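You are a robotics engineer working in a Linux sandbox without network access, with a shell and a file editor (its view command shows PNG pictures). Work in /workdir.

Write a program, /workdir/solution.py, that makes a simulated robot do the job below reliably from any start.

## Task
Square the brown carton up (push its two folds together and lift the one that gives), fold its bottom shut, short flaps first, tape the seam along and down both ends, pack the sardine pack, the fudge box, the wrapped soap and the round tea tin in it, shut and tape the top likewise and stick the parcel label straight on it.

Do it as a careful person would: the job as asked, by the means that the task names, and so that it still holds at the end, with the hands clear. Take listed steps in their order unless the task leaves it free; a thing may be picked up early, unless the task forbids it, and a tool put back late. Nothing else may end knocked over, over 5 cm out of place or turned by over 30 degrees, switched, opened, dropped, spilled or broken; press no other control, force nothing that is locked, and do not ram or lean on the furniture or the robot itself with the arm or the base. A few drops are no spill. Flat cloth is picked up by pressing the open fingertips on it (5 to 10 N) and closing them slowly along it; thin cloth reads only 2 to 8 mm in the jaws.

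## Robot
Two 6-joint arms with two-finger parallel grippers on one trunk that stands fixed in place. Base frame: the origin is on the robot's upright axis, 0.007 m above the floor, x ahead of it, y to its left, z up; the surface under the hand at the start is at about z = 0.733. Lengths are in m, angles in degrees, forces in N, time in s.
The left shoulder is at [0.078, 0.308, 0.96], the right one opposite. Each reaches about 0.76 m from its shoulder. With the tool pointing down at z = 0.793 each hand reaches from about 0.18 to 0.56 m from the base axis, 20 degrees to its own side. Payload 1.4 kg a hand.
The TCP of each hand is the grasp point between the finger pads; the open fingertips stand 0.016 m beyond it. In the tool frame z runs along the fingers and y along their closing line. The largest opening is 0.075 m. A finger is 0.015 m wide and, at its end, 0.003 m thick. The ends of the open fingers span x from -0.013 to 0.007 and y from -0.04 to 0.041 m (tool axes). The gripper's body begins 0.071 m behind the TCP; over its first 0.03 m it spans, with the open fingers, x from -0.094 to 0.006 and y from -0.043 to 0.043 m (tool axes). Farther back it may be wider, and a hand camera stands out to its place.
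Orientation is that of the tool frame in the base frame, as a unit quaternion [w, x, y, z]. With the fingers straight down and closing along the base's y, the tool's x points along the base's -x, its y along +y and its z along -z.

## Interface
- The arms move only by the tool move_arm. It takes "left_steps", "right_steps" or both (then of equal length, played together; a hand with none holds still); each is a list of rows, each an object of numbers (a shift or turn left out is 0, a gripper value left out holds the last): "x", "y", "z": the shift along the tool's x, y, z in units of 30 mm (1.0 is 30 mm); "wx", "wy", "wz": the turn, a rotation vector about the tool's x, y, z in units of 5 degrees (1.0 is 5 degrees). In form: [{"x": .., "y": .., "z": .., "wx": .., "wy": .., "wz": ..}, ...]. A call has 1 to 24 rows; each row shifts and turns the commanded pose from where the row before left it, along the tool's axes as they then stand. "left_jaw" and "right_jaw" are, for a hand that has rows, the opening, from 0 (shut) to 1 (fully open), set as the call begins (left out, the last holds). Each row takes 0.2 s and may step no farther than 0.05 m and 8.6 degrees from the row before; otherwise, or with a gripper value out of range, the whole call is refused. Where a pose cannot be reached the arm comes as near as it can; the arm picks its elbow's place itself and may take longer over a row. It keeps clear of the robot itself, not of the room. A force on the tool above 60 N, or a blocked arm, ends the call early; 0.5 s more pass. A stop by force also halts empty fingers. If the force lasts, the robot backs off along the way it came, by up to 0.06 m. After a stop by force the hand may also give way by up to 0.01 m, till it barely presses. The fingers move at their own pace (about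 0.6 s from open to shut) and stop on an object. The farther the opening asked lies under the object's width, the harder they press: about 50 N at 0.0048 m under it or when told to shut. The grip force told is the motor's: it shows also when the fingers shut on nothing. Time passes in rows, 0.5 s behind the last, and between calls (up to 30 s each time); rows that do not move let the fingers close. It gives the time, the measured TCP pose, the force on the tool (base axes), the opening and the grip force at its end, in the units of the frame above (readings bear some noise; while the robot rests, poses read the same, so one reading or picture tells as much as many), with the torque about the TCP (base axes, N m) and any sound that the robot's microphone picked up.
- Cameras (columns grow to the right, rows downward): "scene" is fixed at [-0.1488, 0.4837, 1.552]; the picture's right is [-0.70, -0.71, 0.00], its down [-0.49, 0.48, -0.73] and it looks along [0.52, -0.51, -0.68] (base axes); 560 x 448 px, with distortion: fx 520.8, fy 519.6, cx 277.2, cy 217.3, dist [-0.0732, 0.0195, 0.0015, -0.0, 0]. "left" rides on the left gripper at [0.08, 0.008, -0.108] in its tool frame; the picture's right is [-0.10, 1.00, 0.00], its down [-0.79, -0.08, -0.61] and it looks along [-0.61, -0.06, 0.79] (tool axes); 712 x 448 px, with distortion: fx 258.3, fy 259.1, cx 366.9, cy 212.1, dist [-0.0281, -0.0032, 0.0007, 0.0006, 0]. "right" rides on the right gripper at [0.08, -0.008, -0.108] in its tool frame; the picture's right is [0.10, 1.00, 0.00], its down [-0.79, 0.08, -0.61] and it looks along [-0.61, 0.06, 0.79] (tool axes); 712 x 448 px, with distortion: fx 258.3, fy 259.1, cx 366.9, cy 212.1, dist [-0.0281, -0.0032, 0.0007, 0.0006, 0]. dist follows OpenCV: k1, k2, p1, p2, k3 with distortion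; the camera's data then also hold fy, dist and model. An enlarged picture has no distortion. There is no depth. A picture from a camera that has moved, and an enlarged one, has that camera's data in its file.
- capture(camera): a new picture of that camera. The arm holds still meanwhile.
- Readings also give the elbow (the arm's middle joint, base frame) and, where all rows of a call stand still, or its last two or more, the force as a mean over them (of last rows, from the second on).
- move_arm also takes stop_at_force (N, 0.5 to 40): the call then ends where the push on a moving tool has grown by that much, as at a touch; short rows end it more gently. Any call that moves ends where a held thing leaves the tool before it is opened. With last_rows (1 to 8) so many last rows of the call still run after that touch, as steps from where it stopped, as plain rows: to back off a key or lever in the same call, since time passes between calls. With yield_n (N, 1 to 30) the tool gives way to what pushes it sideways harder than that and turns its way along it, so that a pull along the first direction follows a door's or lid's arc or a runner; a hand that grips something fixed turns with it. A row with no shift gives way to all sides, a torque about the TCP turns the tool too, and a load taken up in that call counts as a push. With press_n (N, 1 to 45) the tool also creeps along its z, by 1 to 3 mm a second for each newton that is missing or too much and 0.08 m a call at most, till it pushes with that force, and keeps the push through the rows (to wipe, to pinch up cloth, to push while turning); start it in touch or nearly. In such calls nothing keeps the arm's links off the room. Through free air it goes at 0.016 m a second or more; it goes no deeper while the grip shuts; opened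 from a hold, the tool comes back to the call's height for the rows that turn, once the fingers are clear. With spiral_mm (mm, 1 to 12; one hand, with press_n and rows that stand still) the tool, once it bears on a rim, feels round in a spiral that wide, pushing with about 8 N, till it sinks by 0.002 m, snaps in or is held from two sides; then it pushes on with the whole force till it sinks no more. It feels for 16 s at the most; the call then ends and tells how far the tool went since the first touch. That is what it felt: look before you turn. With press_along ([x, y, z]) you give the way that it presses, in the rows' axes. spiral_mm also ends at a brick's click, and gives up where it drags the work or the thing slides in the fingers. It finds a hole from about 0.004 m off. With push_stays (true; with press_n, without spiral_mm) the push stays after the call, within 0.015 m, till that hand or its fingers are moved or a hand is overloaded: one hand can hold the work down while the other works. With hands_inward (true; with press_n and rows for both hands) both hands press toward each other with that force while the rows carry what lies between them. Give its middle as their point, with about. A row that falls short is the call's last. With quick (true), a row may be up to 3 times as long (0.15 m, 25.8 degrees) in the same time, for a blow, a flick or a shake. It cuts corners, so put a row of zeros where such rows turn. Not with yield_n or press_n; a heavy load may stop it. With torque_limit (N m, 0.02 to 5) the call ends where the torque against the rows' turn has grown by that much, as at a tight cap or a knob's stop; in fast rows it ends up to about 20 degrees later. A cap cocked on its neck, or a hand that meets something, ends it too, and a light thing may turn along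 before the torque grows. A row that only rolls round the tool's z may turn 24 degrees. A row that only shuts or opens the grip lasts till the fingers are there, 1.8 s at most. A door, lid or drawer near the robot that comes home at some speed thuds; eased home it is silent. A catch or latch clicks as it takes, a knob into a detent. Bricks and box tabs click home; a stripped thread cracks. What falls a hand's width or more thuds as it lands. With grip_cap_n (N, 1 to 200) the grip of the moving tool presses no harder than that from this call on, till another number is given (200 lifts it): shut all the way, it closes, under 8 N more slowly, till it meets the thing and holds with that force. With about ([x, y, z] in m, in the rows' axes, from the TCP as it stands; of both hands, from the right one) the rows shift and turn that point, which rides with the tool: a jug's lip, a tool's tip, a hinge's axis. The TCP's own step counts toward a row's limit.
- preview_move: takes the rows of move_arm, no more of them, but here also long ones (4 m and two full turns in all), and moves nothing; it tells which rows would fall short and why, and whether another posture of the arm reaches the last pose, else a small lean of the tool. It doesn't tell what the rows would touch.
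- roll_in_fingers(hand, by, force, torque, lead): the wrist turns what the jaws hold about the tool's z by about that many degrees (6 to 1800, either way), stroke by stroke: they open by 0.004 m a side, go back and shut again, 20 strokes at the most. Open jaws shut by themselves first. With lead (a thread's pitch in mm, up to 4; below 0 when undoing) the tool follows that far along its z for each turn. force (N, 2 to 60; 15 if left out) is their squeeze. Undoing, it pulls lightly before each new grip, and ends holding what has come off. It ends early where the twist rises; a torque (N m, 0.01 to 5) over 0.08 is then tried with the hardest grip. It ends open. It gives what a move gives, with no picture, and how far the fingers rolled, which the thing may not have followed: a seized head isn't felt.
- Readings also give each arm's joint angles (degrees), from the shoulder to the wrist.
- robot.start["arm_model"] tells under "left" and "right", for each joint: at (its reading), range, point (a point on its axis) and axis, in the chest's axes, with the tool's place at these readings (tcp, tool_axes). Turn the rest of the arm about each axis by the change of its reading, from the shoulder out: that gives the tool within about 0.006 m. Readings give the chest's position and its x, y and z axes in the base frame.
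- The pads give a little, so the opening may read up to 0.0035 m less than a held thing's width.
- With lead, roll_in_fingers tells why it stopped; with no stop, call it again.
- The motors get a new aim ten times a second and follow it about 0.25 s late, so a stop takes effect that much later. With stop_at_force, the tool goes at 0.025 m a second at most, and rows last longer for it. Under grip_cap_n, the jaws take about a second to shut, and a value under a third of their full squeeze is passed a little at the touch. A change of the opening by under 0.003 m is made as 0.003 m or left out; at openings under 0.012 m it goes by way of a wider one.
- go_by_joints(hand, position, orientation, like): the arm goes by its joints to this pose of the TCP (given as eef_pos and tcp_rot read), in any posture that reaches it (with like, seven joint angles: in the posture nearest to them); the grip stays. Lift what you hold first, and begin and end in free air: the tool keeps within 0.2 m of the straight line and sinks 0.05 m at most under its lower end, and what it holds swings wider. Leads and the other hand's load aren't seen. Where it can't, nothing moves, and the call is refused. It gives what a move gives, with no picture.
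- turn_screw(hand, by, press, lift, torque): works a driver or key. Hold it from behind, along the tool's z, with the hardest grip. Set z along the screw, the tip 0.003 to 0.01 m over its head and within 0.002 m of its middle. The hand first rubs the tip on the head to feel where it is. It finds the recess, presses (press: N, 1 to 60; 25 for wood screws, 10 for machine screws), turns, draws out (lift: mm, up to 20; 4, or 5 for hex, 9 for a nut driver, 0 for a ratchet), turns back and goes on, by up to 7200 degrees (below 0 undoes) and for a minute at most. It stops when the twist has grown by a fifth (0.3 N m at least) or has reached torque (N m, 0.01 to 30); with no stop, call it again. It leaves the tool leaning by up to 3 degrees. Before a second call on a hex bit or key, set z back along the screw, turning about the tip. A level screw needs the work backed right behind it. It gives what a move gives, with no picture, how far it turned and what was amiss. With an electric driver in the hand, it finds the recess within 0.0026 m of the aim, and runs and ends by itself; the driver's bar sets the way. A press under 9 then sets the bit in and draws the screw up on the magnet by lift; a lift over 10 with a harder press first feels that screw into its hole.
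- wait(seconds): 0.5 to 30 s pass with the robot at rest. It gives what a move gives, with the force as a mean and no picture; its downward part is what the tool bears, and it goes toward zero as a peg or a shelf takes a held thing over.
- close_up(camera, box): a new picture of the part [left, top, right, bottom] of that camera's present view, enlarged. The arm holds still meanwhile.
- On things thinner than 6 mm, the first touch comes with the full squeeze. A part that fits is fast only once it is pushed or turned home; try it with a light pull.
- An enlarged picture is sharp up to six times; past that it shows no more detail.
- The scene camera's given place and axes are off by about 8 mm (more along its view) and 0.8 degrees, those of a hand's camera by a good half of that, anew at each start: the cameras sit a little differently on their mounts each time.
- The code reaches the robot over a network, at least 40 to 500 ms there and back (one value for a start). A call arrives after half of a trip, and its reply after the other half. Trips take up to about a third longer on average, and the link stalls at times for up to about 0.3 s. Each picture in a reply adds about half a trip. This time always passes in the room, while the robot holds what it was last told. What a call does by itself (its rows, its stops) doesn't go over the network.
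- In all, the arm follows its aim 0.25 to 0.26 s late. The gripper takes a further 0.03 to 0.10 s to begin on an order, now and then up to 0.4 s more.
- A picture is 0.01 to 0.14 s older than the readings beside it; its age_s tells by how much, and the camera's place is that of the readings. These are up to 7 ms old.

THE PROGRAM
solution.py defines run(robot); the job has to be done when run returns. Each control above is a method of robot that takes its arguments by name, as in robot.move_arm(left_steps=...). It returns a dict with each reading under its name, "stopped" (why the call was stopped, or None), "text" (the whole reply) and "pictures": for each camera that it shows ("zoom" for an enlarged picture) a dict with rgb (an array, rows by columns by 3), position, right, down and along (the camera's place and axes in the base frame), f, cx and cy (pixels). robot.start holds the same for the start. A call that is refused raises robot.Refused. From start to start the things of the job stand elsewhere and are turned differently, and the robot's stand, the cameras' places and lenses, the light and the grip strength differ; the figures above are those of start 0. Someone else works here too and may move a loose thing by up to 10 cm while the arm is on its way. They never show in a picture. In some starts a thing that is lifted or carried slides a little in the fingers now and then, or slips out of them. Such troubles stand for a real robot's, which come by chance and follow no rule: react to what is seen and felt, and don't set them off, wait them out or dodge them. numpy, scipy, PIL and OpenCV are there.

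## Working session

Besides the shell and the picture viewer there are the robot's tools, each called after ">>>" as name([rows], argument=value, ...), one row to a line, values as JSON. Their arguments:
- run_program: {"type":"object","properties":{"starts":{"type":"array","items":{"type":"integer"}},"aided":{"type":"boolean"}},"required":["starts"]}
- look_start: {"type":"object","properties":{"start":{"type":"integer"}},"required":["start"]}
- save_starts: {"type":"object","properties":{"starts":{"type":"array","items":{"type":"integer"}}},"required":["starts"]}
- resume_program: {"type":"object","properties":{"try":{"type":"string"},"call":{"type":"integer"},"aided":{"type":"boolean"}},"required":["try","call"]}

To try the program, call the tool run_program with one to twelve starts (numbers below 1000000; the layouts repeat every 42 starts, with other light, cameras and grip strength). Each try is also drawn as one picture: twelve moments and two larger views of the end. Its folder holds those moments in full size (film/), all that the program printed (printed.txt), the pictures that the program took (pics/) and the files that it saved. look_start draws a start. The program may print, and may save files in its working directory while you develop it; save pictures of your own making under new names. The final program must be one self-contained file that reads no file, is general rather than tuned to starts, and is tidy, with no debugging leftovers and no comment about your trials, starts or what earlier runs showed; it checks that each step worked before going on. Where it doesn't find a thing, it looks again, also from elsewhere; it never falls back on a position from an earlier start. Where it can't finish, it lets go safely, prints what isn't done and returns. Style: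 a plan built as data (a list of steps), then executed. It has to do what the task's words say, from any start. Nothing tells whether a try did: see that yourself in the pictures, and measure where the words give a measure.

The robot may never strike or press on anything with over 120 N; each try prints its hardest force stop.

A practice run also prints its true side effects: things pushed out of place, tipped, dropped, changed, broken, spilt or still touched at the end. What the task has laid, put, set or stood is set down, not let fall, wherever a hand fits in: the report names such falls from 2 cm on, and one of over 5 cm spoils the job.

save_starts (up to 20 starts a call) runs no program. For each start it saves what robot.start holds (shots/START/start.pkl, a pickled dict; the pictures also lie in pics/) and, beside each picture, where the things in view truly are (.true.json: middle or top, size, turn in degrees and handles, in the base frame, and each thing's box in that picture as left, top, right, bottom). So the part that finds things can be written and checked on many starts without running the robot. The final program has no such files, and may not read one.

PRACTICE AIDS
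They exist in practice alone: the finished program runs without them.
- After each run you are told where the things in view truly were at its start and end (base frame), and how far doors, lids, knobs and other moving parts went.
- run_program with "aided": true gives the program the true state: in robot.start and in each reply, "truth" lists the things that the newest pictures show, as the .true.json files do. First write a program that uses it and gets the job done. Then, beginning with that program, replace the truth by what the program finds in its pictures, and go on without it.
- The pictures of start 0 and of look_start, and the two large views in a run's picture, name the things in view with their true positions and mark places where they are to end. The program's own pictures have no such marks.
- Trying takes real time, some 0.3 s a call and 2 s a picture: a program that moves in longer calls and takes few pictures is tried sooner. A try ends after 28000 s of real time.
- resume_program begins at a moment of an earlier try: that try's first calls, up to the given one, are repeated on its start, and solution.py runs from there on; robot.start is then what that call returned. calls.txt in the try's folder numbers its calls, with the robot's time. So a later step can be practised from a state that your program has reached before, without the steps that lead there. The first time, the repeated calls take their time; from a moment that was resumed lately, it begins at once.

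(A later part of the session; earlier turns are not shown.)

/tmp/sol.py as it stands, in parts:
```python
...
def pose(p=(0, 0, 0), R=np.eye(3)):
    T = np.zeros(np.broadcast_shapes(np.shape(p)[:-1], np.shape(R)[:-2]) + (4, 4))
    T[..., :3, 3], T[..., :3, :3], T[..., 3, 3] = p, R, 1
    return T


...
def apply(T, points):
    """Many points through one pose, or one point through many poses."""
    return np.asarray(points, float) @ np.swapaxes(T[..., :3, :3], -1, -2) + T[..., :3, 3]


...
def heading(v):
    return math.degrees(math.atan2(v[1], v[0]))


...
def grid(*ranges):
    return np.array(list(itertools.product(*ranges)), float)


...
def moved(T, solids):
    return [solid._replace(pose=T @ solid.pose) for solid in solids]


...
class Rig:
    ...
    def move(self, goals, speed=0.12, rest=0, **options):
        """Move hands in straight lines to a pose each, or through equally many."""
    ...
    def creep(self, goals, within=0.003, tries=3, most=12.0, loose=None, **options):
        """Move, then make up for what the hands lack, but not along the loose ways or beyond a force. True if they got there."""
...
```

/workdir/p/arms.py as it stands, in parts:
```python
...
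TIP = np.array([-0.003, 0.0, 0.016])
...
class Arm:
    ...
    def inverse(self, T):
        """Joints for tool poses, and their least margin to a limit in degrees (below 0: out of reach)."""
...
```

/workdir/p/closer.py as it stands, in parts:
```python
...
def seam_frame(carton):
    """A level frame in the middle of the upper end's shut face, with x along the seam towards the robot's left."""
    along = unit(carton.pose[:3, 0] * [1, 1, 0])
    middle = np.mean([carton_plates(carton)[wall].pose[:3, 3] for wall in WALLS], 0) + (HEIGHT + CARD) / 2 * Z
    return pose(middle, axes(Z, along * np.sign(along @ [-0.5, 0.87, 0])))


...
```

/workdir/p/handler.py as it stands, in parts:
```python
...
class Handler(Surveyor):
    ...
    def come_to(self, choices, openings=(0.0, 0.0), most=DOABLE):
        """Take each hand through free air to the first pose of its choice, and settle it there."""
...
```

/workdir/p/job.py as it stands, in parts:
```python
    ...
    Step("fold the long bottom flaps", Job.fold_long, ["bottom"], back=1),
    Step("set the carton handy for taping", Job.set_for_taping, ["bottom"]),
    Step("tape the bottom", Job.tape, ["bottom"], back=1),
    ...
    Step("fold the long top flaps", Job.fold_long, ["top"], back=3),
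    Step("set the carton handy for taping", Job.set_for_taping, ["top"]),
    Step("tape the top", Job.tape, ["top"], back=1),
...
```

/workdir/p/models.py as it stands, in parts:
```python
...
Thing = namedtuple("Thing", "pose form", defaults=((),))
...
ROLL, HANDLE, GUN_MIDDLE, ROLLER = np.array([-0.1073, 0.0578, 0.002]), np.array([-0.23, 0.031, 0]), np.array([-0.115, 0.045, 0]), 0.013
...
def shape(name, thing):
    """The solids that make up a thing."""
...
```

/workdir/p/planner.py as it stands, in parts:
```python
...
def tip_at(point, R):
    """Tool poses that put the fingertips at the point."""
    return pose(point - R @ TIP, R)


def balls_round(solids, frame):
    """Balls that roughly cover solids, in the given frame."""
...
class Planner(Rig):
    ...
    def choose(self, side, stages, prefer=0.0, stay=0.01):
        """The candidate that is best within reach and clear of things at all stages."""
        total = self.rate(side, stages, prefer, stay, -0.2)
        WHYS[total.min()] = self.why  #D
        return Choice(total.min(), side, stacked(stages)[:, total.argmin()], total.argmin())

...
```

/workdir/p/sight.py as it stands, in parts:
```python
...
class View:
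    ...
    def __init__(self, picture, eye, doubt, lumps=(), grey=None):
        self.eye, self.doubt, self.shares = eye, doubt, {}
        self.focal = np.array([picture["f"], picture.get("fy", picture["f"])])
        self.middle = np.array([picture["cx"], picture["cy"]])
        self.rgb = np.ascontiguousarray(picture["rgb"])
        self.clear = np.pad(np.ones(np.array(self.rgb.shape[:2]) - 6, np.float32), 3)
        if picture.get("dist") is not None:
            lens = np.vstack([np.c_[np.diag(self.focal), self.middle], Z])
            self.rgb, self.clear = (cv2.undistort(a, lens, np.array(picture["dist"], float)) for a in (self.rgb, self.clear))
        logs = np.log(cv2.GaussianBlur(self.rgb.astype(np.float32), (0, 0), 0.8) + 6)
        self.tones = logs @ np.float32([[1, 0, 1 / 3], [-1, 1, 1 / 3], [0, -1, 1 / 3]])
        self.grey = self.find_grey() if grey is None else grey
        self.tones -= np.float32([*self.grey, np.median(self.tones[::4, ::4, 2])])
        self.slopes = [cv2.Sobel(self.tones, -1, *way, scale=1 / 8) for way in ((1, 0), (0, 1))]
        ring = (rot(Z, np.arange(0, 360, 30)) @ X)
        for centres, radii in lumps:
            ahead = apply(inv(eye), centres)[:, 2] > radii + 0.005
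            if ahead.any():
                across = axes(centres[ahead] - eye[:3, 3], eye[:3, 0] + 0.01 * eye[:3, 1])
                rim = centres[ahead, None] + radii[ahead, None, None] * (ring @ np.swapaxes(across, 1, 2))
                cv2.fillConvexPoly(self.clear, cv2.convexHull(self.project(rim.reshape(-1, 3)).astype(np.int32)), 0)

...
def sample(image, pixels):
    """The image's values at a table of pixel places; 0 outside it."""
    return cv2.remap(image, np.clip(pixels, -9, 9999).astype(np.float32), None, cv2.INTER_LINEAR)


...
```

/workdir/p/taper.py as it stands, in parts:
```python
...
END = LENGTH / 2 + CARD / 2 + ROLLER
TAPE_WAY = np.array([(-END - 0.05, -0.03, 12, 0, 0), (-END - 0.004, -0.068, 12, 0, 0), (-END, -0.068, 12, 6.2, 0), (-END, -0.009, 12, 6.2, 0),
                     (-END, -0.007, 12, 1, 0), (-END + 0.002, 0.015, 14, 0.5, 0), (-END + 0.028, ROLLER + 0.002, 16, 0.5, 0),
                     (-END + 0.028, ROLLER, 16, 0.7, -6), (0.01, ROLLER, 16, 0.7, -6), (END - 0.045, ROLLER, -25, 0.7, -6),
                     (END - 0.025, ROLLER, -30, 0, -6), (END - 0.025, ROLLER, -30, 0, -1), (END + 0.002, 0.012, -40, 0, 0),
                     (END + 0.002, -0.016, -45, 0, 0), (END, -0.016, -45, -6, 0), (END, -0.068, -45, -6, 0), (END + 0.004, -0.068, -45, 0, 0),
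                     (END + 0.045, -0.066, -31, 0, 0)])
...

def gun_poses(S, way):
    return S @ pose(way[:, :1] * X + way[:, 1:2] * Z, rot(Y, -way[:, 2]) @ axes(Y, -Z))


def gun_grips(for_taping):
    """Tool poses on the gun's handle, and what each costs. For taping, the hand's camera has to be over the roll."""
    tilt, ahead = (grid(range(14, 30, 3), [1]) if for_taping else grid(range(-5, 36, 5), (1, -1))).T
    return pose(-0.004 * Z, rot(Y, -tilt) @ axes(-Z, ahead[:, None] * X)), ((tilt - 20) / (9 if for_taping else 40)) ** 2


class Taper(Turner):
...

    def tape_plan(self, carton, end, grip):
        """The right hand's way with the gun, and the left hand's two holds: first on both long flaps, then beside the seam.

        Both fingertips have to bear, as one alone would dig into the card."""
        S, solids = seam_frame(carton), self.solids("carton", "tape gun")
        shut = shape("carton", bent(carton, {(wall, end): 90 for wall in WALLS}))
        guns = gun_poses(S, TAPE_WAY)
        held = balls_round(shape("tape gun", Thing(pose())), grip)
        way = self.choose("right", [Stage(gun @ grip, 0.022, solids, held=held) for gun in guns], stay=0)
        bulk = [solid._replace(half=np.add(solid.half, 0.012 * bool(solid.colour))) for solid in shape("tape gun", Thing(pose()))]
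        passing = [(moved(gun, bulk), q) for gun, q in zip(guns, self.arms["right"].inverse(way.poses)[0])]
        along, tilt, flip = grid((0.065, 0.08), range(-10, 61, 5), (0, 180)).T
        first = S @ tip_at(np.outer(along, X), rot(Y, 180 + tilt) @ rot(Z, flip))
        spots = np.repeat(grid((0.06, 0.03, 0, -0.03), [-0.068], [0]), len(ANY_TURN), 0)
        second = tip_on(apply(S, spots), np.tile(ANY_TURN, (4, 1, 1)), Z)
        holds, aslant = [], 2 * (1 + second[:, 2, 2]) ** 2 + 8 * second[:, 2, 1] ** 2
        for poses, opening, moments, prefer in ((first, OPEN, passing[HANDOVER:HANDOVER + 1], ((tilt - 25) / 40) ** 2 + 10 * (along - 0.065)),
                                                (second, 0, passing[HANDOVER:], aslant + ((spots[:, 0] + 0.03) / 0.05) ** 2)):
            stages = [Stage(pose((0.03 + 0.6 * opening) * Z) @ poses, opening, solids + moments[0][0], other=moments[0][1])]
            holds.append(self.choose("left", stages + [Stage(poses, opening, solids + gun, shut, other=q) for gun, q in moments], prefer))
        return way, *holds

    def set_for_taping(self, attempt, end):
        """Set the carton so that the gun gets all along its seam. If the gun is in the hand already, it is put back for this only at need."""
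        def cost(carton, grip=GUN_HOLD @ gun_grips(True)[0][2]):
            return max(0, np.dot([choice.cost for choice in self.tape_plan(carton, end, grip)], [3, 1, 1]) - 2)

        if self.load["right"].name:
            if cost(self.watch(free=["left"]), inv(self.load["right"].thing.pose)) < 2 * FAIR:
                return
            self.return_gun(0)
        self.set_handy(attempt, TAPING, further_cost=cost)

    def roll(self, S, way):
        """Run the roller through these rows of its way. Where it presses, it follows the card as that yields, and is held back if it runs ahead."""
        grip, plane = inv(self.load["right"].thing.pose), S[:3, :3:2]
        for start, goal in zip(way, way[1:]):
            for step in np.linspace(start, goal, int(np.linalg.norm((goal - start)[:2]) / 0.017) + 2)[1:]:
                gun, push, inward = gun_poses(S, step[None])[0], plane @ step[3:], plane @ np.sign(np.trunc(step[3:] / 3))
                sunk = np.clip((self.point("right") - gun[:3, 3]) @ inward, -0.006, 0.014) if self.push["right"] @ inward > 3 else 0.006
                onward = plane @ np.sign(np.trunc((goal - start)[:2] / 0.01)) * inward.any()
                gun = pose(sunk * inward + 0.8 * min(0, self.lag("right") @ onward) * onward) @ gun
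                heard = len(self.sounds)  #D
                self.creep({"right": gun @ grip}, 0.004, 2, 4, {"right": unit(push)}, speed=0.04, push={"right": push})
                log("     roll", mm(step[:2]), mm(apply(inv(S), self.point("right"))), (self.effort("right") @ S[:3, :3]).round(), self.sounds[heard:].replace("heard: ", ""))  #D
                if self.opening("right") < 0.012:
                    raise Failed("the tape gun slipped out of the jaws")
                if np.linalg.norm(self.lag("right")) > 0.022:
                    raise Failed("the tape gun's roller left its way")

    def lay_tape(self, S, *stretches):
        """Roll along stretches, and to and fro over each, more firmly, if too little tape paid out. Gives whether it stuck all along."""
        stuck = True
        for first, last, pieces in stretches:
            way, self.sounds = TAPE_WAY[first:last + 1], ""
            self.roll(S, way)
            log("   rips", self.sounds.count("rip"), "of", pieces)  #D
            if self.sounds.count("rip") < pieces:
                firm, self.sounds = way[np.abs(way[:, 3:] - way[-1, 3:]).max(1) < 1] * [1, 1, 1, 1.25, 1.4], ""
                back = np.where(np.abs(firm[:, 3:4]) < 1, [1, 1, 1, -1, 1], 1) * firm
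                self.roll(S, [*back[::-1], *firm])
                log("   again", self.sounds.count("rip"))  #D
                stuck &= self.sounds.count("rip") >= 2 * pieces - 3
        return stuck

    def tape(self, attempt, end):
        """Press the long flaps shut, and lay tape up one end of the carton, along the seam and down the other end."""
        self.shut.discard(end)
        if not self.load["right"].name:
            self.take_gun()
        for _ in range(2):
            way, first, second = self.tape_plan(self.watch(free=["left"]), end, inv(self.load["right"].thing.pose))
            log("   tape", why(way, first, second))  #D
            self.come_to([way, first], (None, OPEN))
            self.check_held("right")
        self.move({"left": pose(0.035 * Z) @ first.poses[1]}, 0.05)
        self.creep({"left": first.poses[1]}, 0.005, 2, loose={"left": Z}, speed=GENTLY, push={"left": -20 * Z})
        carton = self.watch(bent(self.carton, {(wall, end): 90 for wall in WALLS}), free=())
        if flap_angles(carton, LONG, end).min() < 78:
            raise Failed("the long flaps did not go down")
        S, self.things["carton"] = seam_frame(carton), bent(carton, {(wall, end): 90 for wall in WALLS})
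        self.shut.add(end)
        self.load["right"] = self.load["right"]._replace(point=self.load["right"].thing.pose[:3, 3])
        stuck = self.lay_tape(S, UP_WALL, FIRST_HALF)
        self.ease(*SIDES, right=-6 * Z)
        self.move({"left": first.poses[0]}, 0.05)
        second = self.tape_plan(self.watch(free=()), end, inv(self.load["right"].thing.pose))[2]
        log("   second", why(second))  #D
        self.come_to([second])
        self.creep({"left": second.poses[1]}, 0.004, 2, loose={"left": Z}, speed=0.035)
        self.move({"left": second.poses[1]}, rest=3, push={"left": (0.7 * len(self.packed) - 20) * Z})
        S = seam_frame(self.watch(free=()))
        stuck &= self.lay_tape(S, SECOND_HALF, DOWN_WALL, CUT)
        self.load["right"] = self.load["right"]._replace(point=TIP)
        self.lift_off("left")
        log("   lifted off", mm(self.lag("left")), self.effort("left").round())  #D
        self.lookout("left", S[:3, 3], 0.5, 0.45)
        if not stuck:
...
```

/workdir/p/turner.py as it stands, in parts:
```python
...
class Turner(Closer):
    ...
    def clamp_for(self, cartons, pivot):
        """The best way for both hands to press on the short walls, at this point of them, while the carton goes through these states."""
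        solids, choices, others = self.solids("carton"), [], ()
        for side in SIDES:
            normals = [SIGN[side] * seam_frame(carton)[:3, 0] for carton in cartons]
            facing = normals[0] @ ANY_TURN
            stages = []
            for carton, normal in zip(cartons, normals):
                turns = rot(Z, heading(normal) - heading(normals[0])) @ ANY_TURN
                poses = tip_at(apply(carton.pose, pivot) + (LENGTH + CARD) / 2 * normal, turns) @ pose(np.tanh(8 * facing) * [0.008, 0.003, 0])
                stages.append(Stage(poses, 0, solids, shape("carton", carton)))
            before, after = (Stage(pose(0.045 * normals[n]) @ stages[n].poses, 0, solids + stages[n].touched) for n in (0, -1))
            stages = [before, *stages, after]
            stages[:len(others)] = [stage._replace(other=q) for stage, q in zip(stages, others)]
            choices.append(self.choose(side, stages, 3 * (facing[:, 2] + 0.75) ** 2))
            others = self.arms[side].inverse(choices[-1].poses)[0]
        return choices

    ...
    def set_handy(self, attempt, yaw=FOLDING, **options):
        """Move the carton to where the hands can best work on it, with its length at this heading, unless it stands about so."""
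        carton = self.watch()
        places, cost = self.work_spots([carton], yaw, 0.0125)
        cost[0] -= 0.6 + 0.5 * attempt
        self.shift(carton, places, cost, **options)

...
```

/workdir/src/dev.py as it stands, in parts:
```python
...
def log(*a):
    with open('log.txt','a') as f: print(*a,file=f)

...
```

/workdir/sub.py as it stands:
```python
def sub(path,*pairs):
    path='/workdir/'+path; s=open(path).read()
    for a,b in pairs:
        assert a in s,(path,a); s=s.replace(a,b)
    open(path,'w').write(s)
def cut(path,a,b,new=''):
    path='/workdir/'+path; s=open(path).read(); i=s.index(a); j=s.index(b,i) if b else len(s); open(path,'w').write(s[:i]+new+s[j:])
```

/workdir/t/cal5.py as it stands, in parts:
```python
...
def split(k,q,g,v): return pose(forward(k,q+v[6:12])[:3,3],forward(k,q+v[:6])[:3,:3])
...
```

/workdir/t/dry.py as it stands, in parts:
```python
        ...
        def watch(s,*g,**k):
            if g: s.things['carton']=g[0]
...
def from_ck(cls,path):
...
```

```bash
cd /workdir; sed -n 75,175p p/sight.py; cat p/survey.py
```

```text
            if colour == "white":
                share = np.clip((light - 0.15) / 0.25, 0, 1) * np.exp(-(depth / 0.2) ** 4)
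            elif colour == "dark":
                share = np.clip((-0.25 - light) / 0.3, 0, 1) * np.exp(-(depth / 0.4) ** 4)
            else:
                hue, width, least, most = COLOURS[colour]
                off = wrap(np.degrees(np.arctan2(b, a)) - hue) / width
                share = np.exp(-off ** 4 - 0.7 * (least / depth) ** 4 - 0.7 * (depth / most) ** 8)
            self.shares[colour] = share.astype(np.float32)
        return self.shares[colour]

    def project(self, points, eye=None):
        local = apply(inv(self.eye if eye is None else eye), points)
        return local[..., :2] / np.maximum(local[..., 2:], 0.01) * self.focal + self.middle

    def rays(self, pixels, eye=None):
        flat = (pixels - self.middle) / self.focal
        return np.c_[flat, np.ones(len(flat))] @ (self.eye if eye is None else eye)[:3, :3].T


def sample(image, pixels):
    """The image's values at a table of pixel places; 0 outside it."""
    return cv2.remap(image, np.clip(pixels, -9, 9999).astype(np.float32), None, cv2.INTER_LINEAR)


def outline(view, eye, solids, blockers, spacing):
    """Points on the solids' edges in sight: place, solid, outward way in the picture, and whether the rest lies behind."""
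    found = []
    for n, solid in enumerate(solids):
        normals, ends, beside = PRISMS[solid.sides]
        facing = (normals @ (apply(inv(solid.pose), eye[:3, 3]) / solid.half) > 1)[beside].sum(1)
        sharp = (facing == 2) & (min(solid.half) > 0.004) & ((solid.sides == 4) | (beside[:, 1] >= solid.sides))
        pick = np.flatnonzero((facing == 1) | sharp)
        a, b = np.swapaxes(apply(solid.pose, ends[pick] * solid.half), 0, 1)
        counts = np.maximum(np.linalg.norm(b - a, axis=1) / spacing + 0.3, solid.sides > 4).astype(int)
        if solid.colour and counts.any():
            edge = np.repeat(np.arange(len(pick)), counts)
            along = np.concatenate([(np.arange(c) + 0.5) / max(c, 1) for c in counts])[:, None]
            found.append(np.c_[a[edge] + along * (b - a)[edge], unit(b - a)[edge], np.full(len(edge), n), sharp[pick][edge]])
    found = np.concatenate(found + [np.zeros((0, 8))])
    points, owner, inner = found[:, :3], found[:, 6].astype(int), found[:, 7] > 0
    pixels = view.project(points, eye)
    way = unit(view.project(points + 1e-3 * found[:, 3:6], eye) - pixels)[:, ::-1] * [1, -1]
    middles = np.array([s.pose[:3, 3] for s in solids])[owner]
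    way *= np.sign((way * (pixels - view.project(0.99 * points + 0.01 * middles, eye))).sum(1))[:, None]
    rays = points - eye[:3, 3]
    seen = (apply(inv(eye), points)[:, 2] > 0.05) & (cast(eye[:3, 3], unit(rays), solids + blockers)[0] > np.linalg.norm(rays, axis=1) - 0.0015)
    if len(points):
        seen &= sample(view.clear, pixels[:, None] + np.array([[-4], [0], [4]]) * way[:, None]).min(1) > 0.9
    points, owner, inner, pixels, way = (a[seen] for a in (points, owner, inner, pixels, way))
    step = way * np.maximum(1.5, view.focal[0] * 0.003 / np.linalg.norm(points - eye[:3, 3], axis=1))[:, None]
    beyond = view.rays(pixels + step, eye)
    depth, normal = cast(eye[:3, 3], beyond, [s for s in solids if s.colour])
    alike = (normal * cast(eye[:3, 3], view.rays(pixels - step, eye), solids)[1]).sum(1) > 0.93
    flush = alike & (np.abs(((eye[:3, 3] + depth[:, None] * beyond - points) * normal).sum(1)) < 0.002)
    return points[~flush], owner[~flush], way[~flush], (inner | (depth < 10))[~flush]


def edges_near(view, pixels, way, inner, colours, span):
    """The four likeliest edges across each point: how many pixels off they lie, and how likely they are."""
    steps = np.arange(-span - 4, span + 5)
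    line = pixels[:, None] + steps[:, None] * way[:, None]
    side = (way[:, ::-1] * [1, -1])[:, None]
    gx, gy = (sum(sample(g, line + k * side) for k in (-2.5, 0, 2.5)) / 3 for g in view.slopes)
    across = np.linalg.norm(gx * way[:, None, :1] + gy * way[:, None, 1:], axis=2)
    along = np.linalg.norm(gx * side[..., :1] + gy * side[..., 1:], axis=2)
    share = np.zeros_like(across)
    for colour in set(colours):
        share[colours == colour] = sample(view.share(colour), line[colours == colour])
    inside, outside = np.maximum(share[:, :-8], share[:, 2:-6]), np.minimum(share[:, 8:], share[:, 6:-2])
    before, at, after = across[:, 3:-5], across[:, 4:-4], across[:, 5:-3]
    crisp = np.maximum(at - 1.5 * along[:, 4:-4] - 0.004, 0)
    weight = crisp / (crisp + 0.012) * ((at > before) & (at >= after)) * sample(view.clear, line[:, 4:-4])
    weight *= np.where(inner[:, None], 0.7 * np.maximum(inside, outside) * (0.5 + 0.5 * np.minimum(inside, outside)),
                       (0.1 + 0.9 * inside) * (1 - 0.6 * outside))
    place = steps[4:-4] + np.clip(0.5 * (after - before) / np.maximum(2 * at - before - after, 1e-6), -0.5, 0.5)
    best = np.argsort(-weight * (1 - 0.3 * np.abs(steps[4:-4]) / span), axis=1)[:, :4]
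    return np.take_along_axis(place, best, 1), np.take_along_axis(weight, best, 1)


Fit = namedtuple("Fit", "values spread match count eyes grasp proof")


def fit(views, build, guess, spread, blockers=(), spacing=0.012, spans=(30, 12, 6, 4)):
    """Set the values of a model, build(values) -> solids, so that its edges lie on those in the views.

    Gives the values, their spread, the share of the edge points that were found, their number,
    the cameras' poses as corrected, for each camera how firmly its picture fixes that pose,
    and for each solid by how much its edges that were found outweigh those that were not."""
    guess, spread, size = np.array(guess, float), np.array(spread, float), len(guess)
    z, chance = np.zeros(size + 6 * len(views)), np.random.default_rng(0)
    own = [slice(size + 6 * k, size + 6 * k + 6) for k in range(len(views))]
    for span in spans:
        values = guess + spread * z[:size]
        solids = build(values)
        shapes = np.array([[s.pose[:3] * [*s.half, 1] for s in model]
                           for model in [solids] + [build(values + 0.01 * step) for step in np.diag(spread)]])
        back = np.linalg.inv(shapes[0, :, :, :3])
        rows = []
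        for view, part in zip(views, own):
            eye = view.eye @ nudge(view.doubt @ z[part])
from planner import *

# ---------------------------------------------------------------- finding the things

BENCH = (0.12, 0.92, -0.95, 0.6)
SEEN = 0.3


class Surveyor(Planner):
    """Finds the things, and uses the flat carton to true up the arms and the cameras."""

    def __init__(self, robot):
        super().__init__(robot)
        self.home, self.free = {}, None

    def blockers(self, *but):
        """All that may hide something from a camera, besides the arms."""
        held = [moved(self.hand(side), shape(load.name, load.thing)) for side, load in self.load.items() if load.name not in (None, *but)]
        return sum(held, TRUNK[:1] + self.solids(*but))

    def look(self, cameras=CAMERAS, around=None):
        return [self.view(self.shoot(camera, around)) for camera in cameras]

    def calibration_poses(self, side, middle, count):
        """Postures that see the flat carton and between them tell most about the arm's trim."""
        poses = viewpoints(side, middle, (0.3, 0.38, 0.46), (40, 52, 64, 78))
        Q, margin = self.arms[side].inverse(poses)
        Q = Q[(margin > 10) & (np.abs(Q[:, 4]) < 1.2) & (poses[:, 2, 3] > self.table + 0.16) & (poses[:, 0, 3] > 0.15)]
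        Q = Q[self.cramp(side, Q, Stage(None, OPEN, self.solids(), other=self.joints(OTHER[side])), 0.05).max(-1) == 0]
        Q = Q[::len(Q) // 150 + 1]
        effects = np.array([trim_effect(Shot(side, None, {side: q}, None), self.trim) / np.repeat([0.002, 0.006], 3)[:, None] for q in Q])
        known, chosen = np.diag(TRIM_SPREAD ** -2), []
        for _ in range(count if len(Q) else 0):
            options = known + np.swapaxes(effects, 1, 2) @ effects
            n = np.argmax(np.linalg.slogdet(options)[1])
            known, effects[n] = options[n], 0
            chosen.append(Q[n])
        return chosen

    def solve_trim(self, shots):
        """Set the trim, the flat carton's pose and the table's height so that the shots agree. Gives the share that do."""
        carton, first_table = self.things["carton"], self.table
        for spans in ((45, 20, 12, 6, 4), (12, 6, 4)):
            solids, measures = shape("carton", carton), []
            for shot in shots:
                view = self.view(shot)
                view.doubt = np.linalg.cholesky(view.doubt @ view.doubt.T + np.diag(np.repeat([0.008, 0.02], 3) ** 2))
                result = fit([view], lambda _: solids, [0], [1], self.blockers("carton"), spans=spans)
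                peek("fit", "carton", [view], result.eyes, solids, result.match) if len(spans) == 3 else None  #D
                if result.match > 0.55 and result.count > 50:
                    firmness = result.grasp[0] + np.linalg.inv(view.doubt @ view.doubt.T)
                    measures.append((shot, inv(carton.pose) @ result.eyes[0], np.linalg.inv(firmness) + np.diag(np.repeat([0.001, 0.003], 3) ** 2)))
            if len(measures) < len(shots) / 2:
                return 0.0
            scales = [np.linalg.inv(np.linalg.cholesky(doubt)) for _, _, doubt in measures]

            def placed(v):
                return pose(carton.pose[:3, 3] + v[-4:-1], rot(Z, v[-1]) @ carton.pose[:3, :3])

            def misses(v):
                rows = np.array([S @ offset(trimmed_eye(shot, v), placed(v) @ eye) for S, (shot, eye, _) in zip(scales, measures)])
                return np.r_[v[:-4] / TRIM_SPREAD, (rows / (1 + (rows ** 2).sum(1, keepdims=True) / 12) ** 0.35).ravel()]

            solution = least_squares(misses, np.r_[self.trim, np.zeros(4)], x_scale=np.r_[TRIM_SPREAD, 0.01, 0.01, 0.01, 1], ftol=1e-3)
            self.set_trim(solution.x[:-4], np.linalg.inv(solution.jac[:, :-4].T @ solution.jac[:, :-4]))
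            self.table += solution.x[-2]
            self.things["carton"] = carton = carton._replace(pose=placed(solution.x))
        self.things["leaflet"] = Thing(pose((self.table - first_table) * Z) @ self.things["leaflet"].pose)
        log("trim", mm(self.trim), "table", mm(self.table), "chi", (solution.fun[len(TRIM_SPREAD):].reshape(-1, 6) ** 2).sum(1).round(), len(shots))  #D
        return ((solution.fun[len(TRIM_SPREAD):].reshape(-1, 6) ** 2).sum(1) < 12).sum() / len(shots)

    def overview(self, attempt):
        """Raise both hands, look over the bench, and give the three shots."""
        target = np.array([0.45, (-0.2, -0.35, -0.05)[attempt % 3], self.table])
        for side in SIDES:
            self.lookout(side, target, 0.55, 0.25 - 0.1 * (attempt % 2))
        shots = [self.shoot(camera) for camera in CAMERAS]
        for shot in shots:
            self.greys[shot.camera].append(View(shot.picture, pose(), None).grey)
        return shots

    def calibrate(self, attempt):
        self.set_trim(0 * TRIM_SPREAD, np.diag(TRIM_SPREAD ** 2))
        self.things, self.aim = {}, {side: self.joints(side) for side in SIDES}
        shots = self.overview(attempt)
        views = [self.view(shot) for shot in shots]
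        seen = search("carton", views, stances("carton", self.table), BENCH, self.blockers(), lift=0.008)
        peek("seen", self, "carton", views, seen)  #D
        level, B = stances("carton", self.table)[0], seen.thing.pose
        carton = level._replace(pose=pose(B[:3, 3], rot(Z, heading(B[:3, 0])) @ level.pose[:3, :3]))
        around = corners(shape("carton", carton))
        stand = search_leaflet(views, around[:, 2].min(), around.mean(0), self.blockers())
        peek("seen", self, "leaflet", views, stand)  #D
        if min(seen.score, stand.score) < SEEN:
            raise Failed("the flat carton or its leaflet is not in sight")
        self.table, self.things = around[:, 2].min(), {"carton": carton, "leaflet": stand.thing}
        shots.append(self.shoot("scene", around))
        for side in SIDES:
            rest = self.arms[side].forward(self.aim[side])
            left = self.calibration_poses(side, around.mean(0), 8)
            while left:
                q = left.pop(int(np.argmin(np.linalg.norm(left - self.aim[side], axis=1))))
                self.go(side, self.arms[side].forward(q))
                shots.append(self.shoot(side))
                self.greys[side].append(View(shots[-1].picture, pose(), None).grey)
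            self.go(side, rest)
        shots += [self.shoot("scene", around), self.shoot("left")]
        if self.solve_trim(shots) < 0.75:
            raise Failed("the pictures of the flat carton disagree")
        self.aim = {side: self.aim[side] + self.arms[side].offsets for side in SIDES}
        self.survey([self.view(shot) for shot in shots[:3] + shots[3::2]])

    def survey(self, views):
        """Find all the things, and take the part of the table that they span as the room to work in."""
        self.things["leaflet"] = refit("leaflet", views, self.things["leaflet"], self.blockers("leaflet")).thing
        for name in ("feeder", "tape gun", *GOODS):
            seen = search(name, views[:3] + views[4:-1], stances(name, self.table), BENCH, self.blockers(name))
            seen = refit(name, views, seen.thing, self.blockers(name), spans=(12, 6, 4))
            peek("seen", self, name, views, seen)  #D
            self.things[name] = seen.thing if seen.score > SEEN else self.hunt(name)
            for view in views:
                view.shares.clear()
        self.home = dict(self.things)
        feet = corners([solid for solid in self.solids() if solid.colour])
        self.free = cv2.convexHull(feet[feet[:, 2] < self.table + 0.02, :2].astype(np.float32))[:, 0].astype(float)

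    def hunt(self, name):
        """Look for a thing all over the bench, from one place after another."""
        for y in (0.1, -0.6, -0.25, 0.35):
            side = SIDES[y < 0]
            self.lookout(side, np.array([0.42, y, self.table]), 0.4, -1)
            views = self.look((side, "scene"))
            seen = search(name, views, stances(name, self.table), BENCH, self.blockers(name))
            peek("seen", self, name, views, seen)  #D
            if seen.score > SEEN:
                return seen.thing
        raise Failed(f"the {name} is nowhere in sight")
```

```bash
cd /workdir; grep -n "ROLLER" p/models.py | head -3; cat > e1.py <<'E'
from sub import *
cut('p/taper.py','TAPE_WAY = np.array','\n\ndef gun_poses','''TAPE_WAY = np.array([(-END - 0.05, -0.03, 12, 0, 0), (-END - 0.004, -0.068, 12, 0, 0), (-END, -0.068, 12, 6.2, 0), (-END, -0.011, 12, 6.2, 0),
                     (-END, -0.013, 12, 1, 0), (-END + 0.002, 0.015, 14, 0.5, 0), (-END + 0.028, ROLLER + 0.002, 16, 0.5, 0),
                     (-END + 0.028, ROLLER, 16, 0.3, -6), (-0.114, ROLLER, 16, 0.3, -6), (0.01, ROLLER, 16, 0.7, -6),
                     (END - 0.045, ROLLER, -25, 0.7, -6), (0.112, ROLLER, -30, 0, -6), (0.112, ROLLER, -30, 0, -1), (END + 0.002, 0.012, -40, 0, 0),
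                     (END + 0.002, -0.016, -45, 0, 0), (END, -0.016, -45, -5.4, 0), (END, -0.068, -45, -5.4, 0), (END + 0.004, -0.068, -45, 0, 0),
                     (END + 0.045, -0.066, -31, 0, 0)])

# The way's stretches: from which row to which, and how often the tape is heard to pay out if it sticks all along: one way, and to and fro.
UP_WALL, OVER_EDGE, FIRST_HALF = (0, 3, 3, 3), (3, 8, 0, 0), (8, 9, 6, 11)
SECOND_HALF, DOWN_WALL, CUT = (9, 11, 5, 9), (11, 16, 3, 3), (16, 18, 0, 0)
HANDOVER = SECOND_HALF[0]

# The left hand holds first on both long flaps, then beside the seam: the jaws' opening, the far fingertip's places, the hand's headings.
FIRST_HOLD, SECOND_HOLD = (OPEN, (0.065, 0.08), -OPEN / 2, [0]), (0.055, (0.06, 0.08, 0.1), -0.074, range(50, 91, 5))
''')
cut('p/taper.py','    def tape_plan','    def set_for_taping','''    def hold_for(self, S, moments, opening, along, aside, headings):
        """How the left hand presses on the shut carton while the gun passes: steeply and with both pads, else it slides or digs in."""
        along, head, tilt = grid(along, headings, range(-9, 40, 4)).T
        turns, solids = rot(Z, -head) @ rot(Y, 180 + tilt), self.solids("carton", "tape gun")
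        poses = S @ tip_at(np.outer(along, X) + aside * Y + opening / 2 * np.abs(turns[:, :, 1]) * [-1, 1, 0], turns)
        stages = [Stage(P, opening, solids + gun, other=q) for P, some in ((pose(0.07 * Z) @ poses, moments[:1]), (poses, moments)) for gun, q in some]
        return self.choose("left", stages, ((tilt - 25) / 30) ** 2 + 10 * (along - along.min()))

    def tape_plan(self, carton, grip):
        """The right hand's way with the gun, and the left hand's two holds."""
        S, held = seam_frame(carton), balls_round(shape("tape gun", Thing(pose())), grip)
        guns = gun_poses(S, TAPE_WAY)
        way = self.choose("right", [Stage(gun @ grip, 0.022, self.solids("carton", "tape gun"), held=held) for gun in guns], stay=0)
        bulk = [solid._replace(half=np.add(solid.half, 0.012 * bool(solid.colour))) for solid in shape("tape gun", Thing(pose()))]
        passing = [(moved(gun, bulk), q) for gun, q in zip(guns, self.arms["right"].inverse(way.poses)[0])][HANDOVER:]
        return way, self.hold_for(S, passing[:1], *FIRST_HOLD), self.hold_for(S, passing, *SECOND_HOLD)

''')
sub('p/taper.py',('self.tape_plan(carton, end, grip)','self.tape_plan(carton, grip)'),
('self.tape_plan(self.watch(free=["left"]), end, inv','self.tape_plan(self.watch(free=["left"]), inv'),
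('self.tape_plan(self.watch(free=()), end, inv','self.tape_plan(self.watch(free=()), inv'),
('def set_for_taping(self, attempt, end):','def set_for_taping(self, attempt):'),
('if np.linalg.norm(self.lag("right")) > 0.022:','if inward.any() and np.linalg.norm(self.lag("right")) > 0.022:'),
('''        for first, last, pieces in stretches:
            way, self.sounds = TAPE_WAY[first:last + 1], ""
''','''        for first, last, once, twice in stretches:
            way = TAPE_WAY[first:last + 1]
'''),('"of", pieces)','"of", once)'),('count("rip") < pieces:','count("rip") < once:'),
('''>= 2 * pieces - 3
''','''>= twice
            self.sounds = ""
'''),
('''        stuck = self.lay_tape(S, UP_WALL, FIRST_HALF)''','''        self.sounds = ""
        stuck = self.lay_tape(S, UP_WALL, OVER_EDGE, FIRST_HALF)'''),
('self.come_to([second])','self.come_to([second], SECOND_HOLD[:1])'),
('''        self.creep({"left": second.poses[1]}, 0.004, 2, loose={"left": Z}, speed=0.035)''','''        self.move({"left": pose(0.03 * Z) @ second.poses[1]})
        self.creep({"left": second.poses[1]}, 0.004, 2, loose={"left": Z}, speed=0.035)'''))
sub('p/job.py',('Job.set_for_taping, ["bottom"])','Job.set_for_taping)'),('Job.set_for_taping, ["top"])','Job.set_for_taping)'))
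sub('p/turner.py',('cost[0] -= 0.6 + 0.5 * attempt','cost[0] -= 0.6 + attempt ** 2'),
('3 * (facing[:, 2] + 0.75) ** 2))','3 * (facing[:, 2] + 0.75) ** 2 + 4 * np.maximum(0, np.abs(facing[:, 0]) - 0.6)))'))
sub('p/sight.py',('[cv2.Sobel(self.tones, -1, *way, scale=1 / 8) for way','[cv2.Sobel(self.tones, -1, *way, scale=1000).astype(np.int16) for way'),
('sum(sample(g, line + k * side) for k in (-2.5, 0, 2.5)) / 3 for g','sum(sample(g, line + k * side) / 24000 for k in (-2.5, 0, 2.5)) for g'))
E
PYTHONPATH=. python3 e1.py; grep -n "slopes" p/*.py
cat > t/hold4.py <<'E'
from dry import *
from job import *
for run,k in (('095_start13',8),('095_start11',8),('095_start1',20),('095_start11',20),('095_start4',8),('095_start14',8),('095_start16',20),('095_start19',20)):
    n=[int(l.split()[0]) for l in open(f'/workdir/runs/{run}/log.txt') if f'STEP {k} ' in l][0]
    j=from_ck(Job,f'{run}/ck{n:04d}.pkl'); carton=j.carton
    grip=GUN_HOLD @ gun_grips(True)[0][2]
    S=seam_frame(carton)
    print(run,S[:3,3].round(3),round(heading(S[:3,0])))
    j.reply=dict(j.reply,right_grip_width=.022)
    for c in j.tape_plan(carton,grip):
        print('   ',WHYS[c.cost], mm(apply(inv(S),apply(c.poses[-1],TIP))),(-c.poses[-1][2,:3]).round(2))
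E
cd t; python3 hold4.py
```

```text
21:ROLL, HANDLE, GUN_MIDDLE, ROLLER = np.array([-0.1073, 0.0578, 0.002]), np.array([-0.23, 0.031, 0]), np.array([-0.115, 0.045, 0]), 0.013
p/sight.py:53:        self.slopes = [cv2.Sobel(self.tones, -1, *way, scale=1000).astype(np.int16) for way in ((1, 0), (0, 1))]
p/sight.py:138:    gx, gy = (sum(sample(g, line + k * side) / 24000 for k in (-2.5, 0, 2.5)) for g in view.slopes)
095_start13 [ 0.408 -0.199  0.929] 128
    ('right', np.float64(0.0), 'margin', 24, 'lack', array([0., 0., 0., 0., 0., 0., 0., 0., 0., 0., 0., 0., 0., 0., 0., 0., 0., 0., 0.]), 'q', array([-25.,  32., -26.,  38.,  60., -27.])) [250. -20. 107.] [0.81 0.52 0.29]
    ('left', np.float64(100.56), 'margin', -58, 'lack', array([0., 0.]), 'q', array([-56.,  27., -18.,  59.,   1., 176.])) [80.  0.  0.] [-0.39 -0.    0.92]
    ('left', np.float64(2.08), 'margin', 6, 'lack', array([0. , 0. , 0.2, 0.2, 0.2, 0.3, 0.3, 0.3, 0. , 0. , 0. ]), 'q', array([ -33.,   51.,  -52.,   82.,  -38., -104.])) [ 76. -60.   0.] [-0.63 -0.    0.78]
095_start11 [ 0.434 -0.19   0.92 ] 128
    ('right', np.float64(0.0), 'margin', 20, 'lack', array([0., 0., 0., 0., 0., 0., 0., 0., 0., 0., 0., 0., 0., 0., 0., 0., 0., 0., 0.]), 'q', array([-23.,  37., -31.,  35.,  59., -24.])) [250. -20. 107.] [0.81 0.52 0.29]
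    ('left', np.float64(104.69), 'margin', -60, 'lack', array([0., 0.]), 'q', array([-54.,  28., -16.,  51.,   0., 178.])) [65.  0.  0.] [-0.45 -0.    0.89]
    ('left', np.float64(2.9), 'margin', 9, 'lack', array([0. , 0. , 0.3, 0.3, 0.3, 0.6, 0.5, 0.5, 0. , 0. , 0.1]), 'q', array([ -32.,   48.,  -44.,   74.,  -38., -109.])) [ 77. -58.   0.] [-0.63 -0.    0.78]
095_start1 [ 0.41  -0.199  0.846] 128
    ('right', np.float64(0.0), 'margin', 24, 'lack', array([0., 0., 0., 0., 0., 0., 0., 0., 0., 0., 0., 0., 0., 0., 0., 0., 0., 0., 0.]), 'q', array([-25.,  33.,  -9.,  20.,  60., -27.])) [250. -20. 107.] [0.81 0.52 0.29]
    ('left', np.float64(105.43), 'margin', -61, 'lack', array([0., 0.]), 'q', array([-56.,  29.,  -3.,  41.,   1., 176.])) [80. -0.  0.] [-0.39 -0.    0.92]
    ('left', np.float64(1.15), 'margin', 13, 'lack', array([0. , 0. , 0.2, 0.2, 0.2, 0. , 0. , 0. , 0. , 0. , 0. ]), 'q', array([ -33.,   51.,  -32.,   62.,  -38., -105.])) [ 76. -60.   0.] [-0.63 -0.    0.78]
095_start11 [ 0.448 -0.199  0.837] 128
    ('right', np.float64(0.0), 'margin', 25, 'lack', array([0., 0., 0., 0., 0., 0., 0., 0., 0., 0., 0., 0., 0., 0., 0., 0., 0., 0., 0.]), 'q', array([-24.,  42., -20.,  19.,  59., -24.])) [250. -20. 107.] [0.81 0.52 0.29]
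    ('left', np.float64(105.29), 'margin', -61, 'lack', array([0., 0.]), 'q', array([-53.,  34.,  -5.,  35.,   0., 179.])) [65. -0.  0.] [-0.45 -0.    0.89]
    ('left', np.float64(1.76), 'margin', 9, 'lack', array([0. , 0. , 0.3, 0.3, 0.3, 0.3, 0. , 0. , 0. , 0. , 0. ]), 'q', array([ -32.,   53.,  -33.,   59.,  -38., -109.])) [ 77. -58.   0.] [-0.63 -0.    0.78]
095_start4 [ 0.411 -0.203  0.939] 127
    ('right', np.float64(0.0), 'margin', 21, 'lack', array([0., 0., 0., 0., 0., 0., 0., 0., 0., 0., 0., 0., 0., 0., 0., 0., 0., 0., 0.]), 'q', array([-27.,  33., -30.,  43.,  61., -28.])) [250. -20. 107.] [0.81 0.52 0.29]
    ('left', np.float64(106.41), 'margin', -61, 'lack', array([0., 0.]), 'q', array([-58.,  28., -23.,  62.,   2., 175.])) [80.  0.  0.] [-0.39 -0.    0.92]
    ('left', np.float64(2.14), 'margin', 6, 'lack', array([0. , 0. , 0.3, 0.3, 0.3, 0.1, 0.2, 0.1, 0. , 0. , 0. ]), 'q', array([ -35.,   45.,  -43.,   75.,  -37., -112.])) [ 77. -58.   0.] [-0.63 -0.    0.78]
095_start14 [ 0.407 -0.197  0.935] 127
    ('right', np.float64(0.0), 'margin', 23, 'lack', array([0., 0., 0., 0., 0., 0., 0., 0., 0., 0., 0., 0., 0., 0., 0., 0., 0., 0., 0.]), 'q', array([-27.,  27., -21.,  38.,  61., -27.])) [250. -20. 107.] [0.81 0.52 0.29]
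    ('left', np.float64(102.32), 'margin', -59, 'lack', array([0., 0.]), 'q', array([-56.,  24., -12.,  52.,   1., 177.])) [80.  0.  0.] [-0.45 -0.    0.89]
    ('left', np.float64(2.39), 'margin', 8, 'lack', array([0. , 0. , 0.3, 0.3, 0.3, 0.5, 0.4, 0.4, 0. , 0. , 0. ]), 'q', array([ -34.,   46.,  -43.,   75.,  -38., -110.])) [ 77. -58.   0.] [-0.63 -0.    0.78]
095_start16 [ 0.425 -0.202  0.839] 127
    ('right', np.float64(0.0), 'margin', 24, 'lack', array([0., 0., 0., 0., 0., 0., 0., 0., 0., 0., 0., 0., 0., 0., 0., 0., 0., 0., 0.]), 'q', array([-26.,  33.,  -8.,  19.,  60., -27.])) [250. -20. 107.] [0.81 0.52 0.29]
    ('left', np.float64(106.17), 'margin', -61, 'lack', array([0., 0.]), 'q', array([-56.,  29.,   1.,  33.,   1., 177.])) [80.  0.  0.] [-0.45 -0.    0.89]
    ('left', np.float64(1.16), 'margin', 14, 'lack', array([0. , 0. , 0.2, 0.2, 0.2, 0.2, 0. , 0. , 0. , 0. , 0. ]), 'q', array([ -34.,   55.,  -39.,   65.,  -39., -104.])) [ 76. -60.   0.] [-0.63 -0.    0.78]
095_start19 [ 0.411 -0.197  0.847] 127
    ('right', np.float64(0.17), 'margin', 23, 'lack', array([0. , 0. , 0. , 0. , 0. , 0. , 0. , 0. , 0. , 0. , 0. , 0. , 0. , 0. , 0. , 0. , 0.2, 0.2, 0. ]), 'q', array([-27.,  30.,  -5.,  21.,  61., -28.])) [250. -20. 107.] [0.81 0.52 0.29]
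    ('left', np.float64(106.2), 'margin', -61, 'lack', array([0., 0.]), 'q', array([-57.,  29.,  -3.,  41.,   1., 177.])) [80.  0.  0.] [-0.39 -0.    0.92]
    ('left', np.float64(1.04), 'margin', 14, 'lack', array([0. , 0. , 0.2, 0.2, 0.2, 0. , 0. , 0. , 0. , 0. , 0. ]), 'q', array([ -34.,   52.,  -34.,   63.,  -38., -104.])) [ 76. -60.   0.] [-0.63 -0.    0.78]
```

```bash
cd /workdir; for s in 1 4 14 16 19 13; do echo "== $s"; grep -E "roll \[-109\. +13\.\]|roll \[112\. +13\.\]|roll \[ ?10\. +13\.\]|rips|again" runs/095_start$s/log.txt | cut -c1-110 | head -24; done
```

```text
== 1
496    rips 3 of 3
513    rips 7 of 7
535    rips 5 of 5
548    rips 3 of 3
553    rips 0 of 0
1064    rips 4 of 3
1082    rips 7 of 7
1102    rips 5 of 5
1112      roll [137 -29] [93 6 -32] [-8 -5 -4] ripsnap
1230    rips 4 of 3
1247    rips 7 of 7
1270    rips 5 of 5
1399    rips 4 of 3
1420    rips 6 of 7
1440    again 12
1461    rips 5 of 5
1475    rips 5 of 3
1480    rips 0 of 0
== 4
476    rips 3 of 3
494    rips 5 of 7
511    again 12
532    rips 5 of 5
546    rips 3 of 3
552    rips 0 of 0
1220    rips 3 of 3
1238    rips 7 of 7
1259    rips 5 of 5
1272    rips 5 of 3
1277    rips 0 of 0
== 14
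503    rips 3 of 3
521    rips 7 of 7
540    rips 5 of 5
553    rips 3 of 3
558    rips 0 of 0
1225    rips 4 of 3
1242    rips 7 of 7
1261    rips 5 of 5
1274    rips 4 of 3
1280    rips 1 of 0
== 16
533    rips 3 of 3
551    rips 7 of 7
573    rips 5 of 5
585    rips 3 of 3
590    rips 0 of 0
1228    rips 3 of 3
1245    rips 7 of 7
1267    rips 5 of 5
1279      roll [137 -55] [129 -1 -54] [-6 -0 -1] ripsnap, rip
1280    rips 5 of 3
1285    rips 0 of 0
== 19
512    rips 3 of 3
529    rips 7 of 7
551    rips 6 of 5
563    rips 3 of 3
569    rips 0 of 0
1164    rips 6 of 3
1184    rips 6 of 7
1203    again 10
1225    rips 4 of 5
1251    again 11
1266    rips 5 of 3
1272    rips 0 of 0
1335    rips 4 of 3
1352    rips 7 of 7
1374    rips 4 of 5
1434    rips 4 of 3
1456    rips 7 of 7
1477    rips 4 of 5
1498    again 10
1513    rips 5 of 3
1521    rips 0 of 0
== 13
577    rips 3 of 3
594    rips 6 of 7
612    again 12
633    rips 5 of 5
805    rips 3 of 3
822    rips 7 of 7
844    rips 5 of 5
1016    rips 2 of 3
1025    again 4
1041    rips 6 of 7
1061    again 10
1084    rips 5 of 5
1256    rips 2 of 3
1267    again 4
1285    rips 6 of 7
1305    again 10
1326    rips 5 of 5
```

```bash
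cd /workdir; for s in 4 19 ; do echo "== $s"; grep -E "roll \[(-109|112|10|92) 13\]|rips|again" runs/095_start$s/log.txt | cut -c1-110 | head -34; done
```

```text
== 4
476    rips 3 of 3
485      roll [-109 13] [-102 2 9] [0 -0 -8] rip
494      roll [10 13] [9 1 9] [1 -2 -8] rip
494    rips 5 of 7
502      roll [-109 13] [-108 -2 8] [-1 1 -10] rip
503      roll [-109 13] [-107 -1 8] [1 0 -9] 
511      roll [10 13] [8 -0 8] [1 -1 -9] rip
511    again 12
529      roll [92 13] [93 -1 9] [0 -0 -6] rip
532      roll [112 13] [107 2 10] [2 2 -4] 
532    rips 5 of 5
533      roll [112 13] [113 1 11] [-0 -0 -1] 
546    rips 3 of 3
552    rips 0 of 0
1220    rips 3 of 3
1229      roll [-109 13] [-111 2 8] [1 -2 -5] rip
1238      roll [10 13] [13 2 7] [1 -0 -6] rip
1238    rips 7 of 7
1256      roll [92 13] [93 -3 11] [1 2 -4] rip
1259      roll [112 13] [109 -1 11] [2 3 -3] rip
1259    rips 5 of 5
1261      roll [112 13] [116 -3 12] [1 2 1] 
1272    rips 5 of 3
1277    rips 0 of 0
== 19
512    rips 3 of 3
520      roll [-109 13] [-107 -0 8] [0 -1 -6] rip
529      roll [10 13] [9 1 8] [1 -1 -6] rip
529    rips 7 of 7
548      roll [92 13] [90 2 8] [-1 -3 -9] rip
551      roll [112 13] [110 1 9] [-0 -1 -7] 
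551    rips 6 of 5
552      roll [112 13] [110 -1 12] [-0 -1 -2] 
563    rips 3 of 3
569    rips 0 of 0
1164    rips 6 of 3
1172      roll [-109 13] [-104 1 8] [0 -1 -7] rip
1184      roll [10 13] [7 -1 9] [1 -2 -7] rip
1184    rips 6 of 7
1193      roll [-109 13] [-108 -0 7] [-1 -1 -8] 
1194      roll [-109 13] [-106 0 7] [0 -1 -8] 
1203      roll [10 13] [8 -0 7] [1 -1 -8] rip
1203    again 10
1223      roll [92 13] [91 -0 10] [-0 -2 -7] 
1225      roll [112 13] [107 1 10] [-1 -1 -7] 
1225    rips 4 of 5
1229      roll [92 13] [92 3 9] [-1 -2 -10] rip
1238      roll [10 13] [12 2 7] [-0 -1 -8] rip
1240      roll [10 13] [15 2 7] [1 -1 -7] 
1248      roll [92 13] [95 -1 9] [0 -1 -9] rip
1251      roll [112 13] [109 3 9] [-1 -3 -11] 
1251    again 11
1252      roll [112 13] [113 -2 14] [-0 -1 -2] 
1266    rips 5 of 3
1272    rips 0 of 0
1335    rips 4 of 3
1343      roll [-109 13] [-107 2 9] [0 -1 -6] rip
1352      roll [10 13] [10 1 9] [1 -1 -6] rip
1352    rips 7 of 7
```

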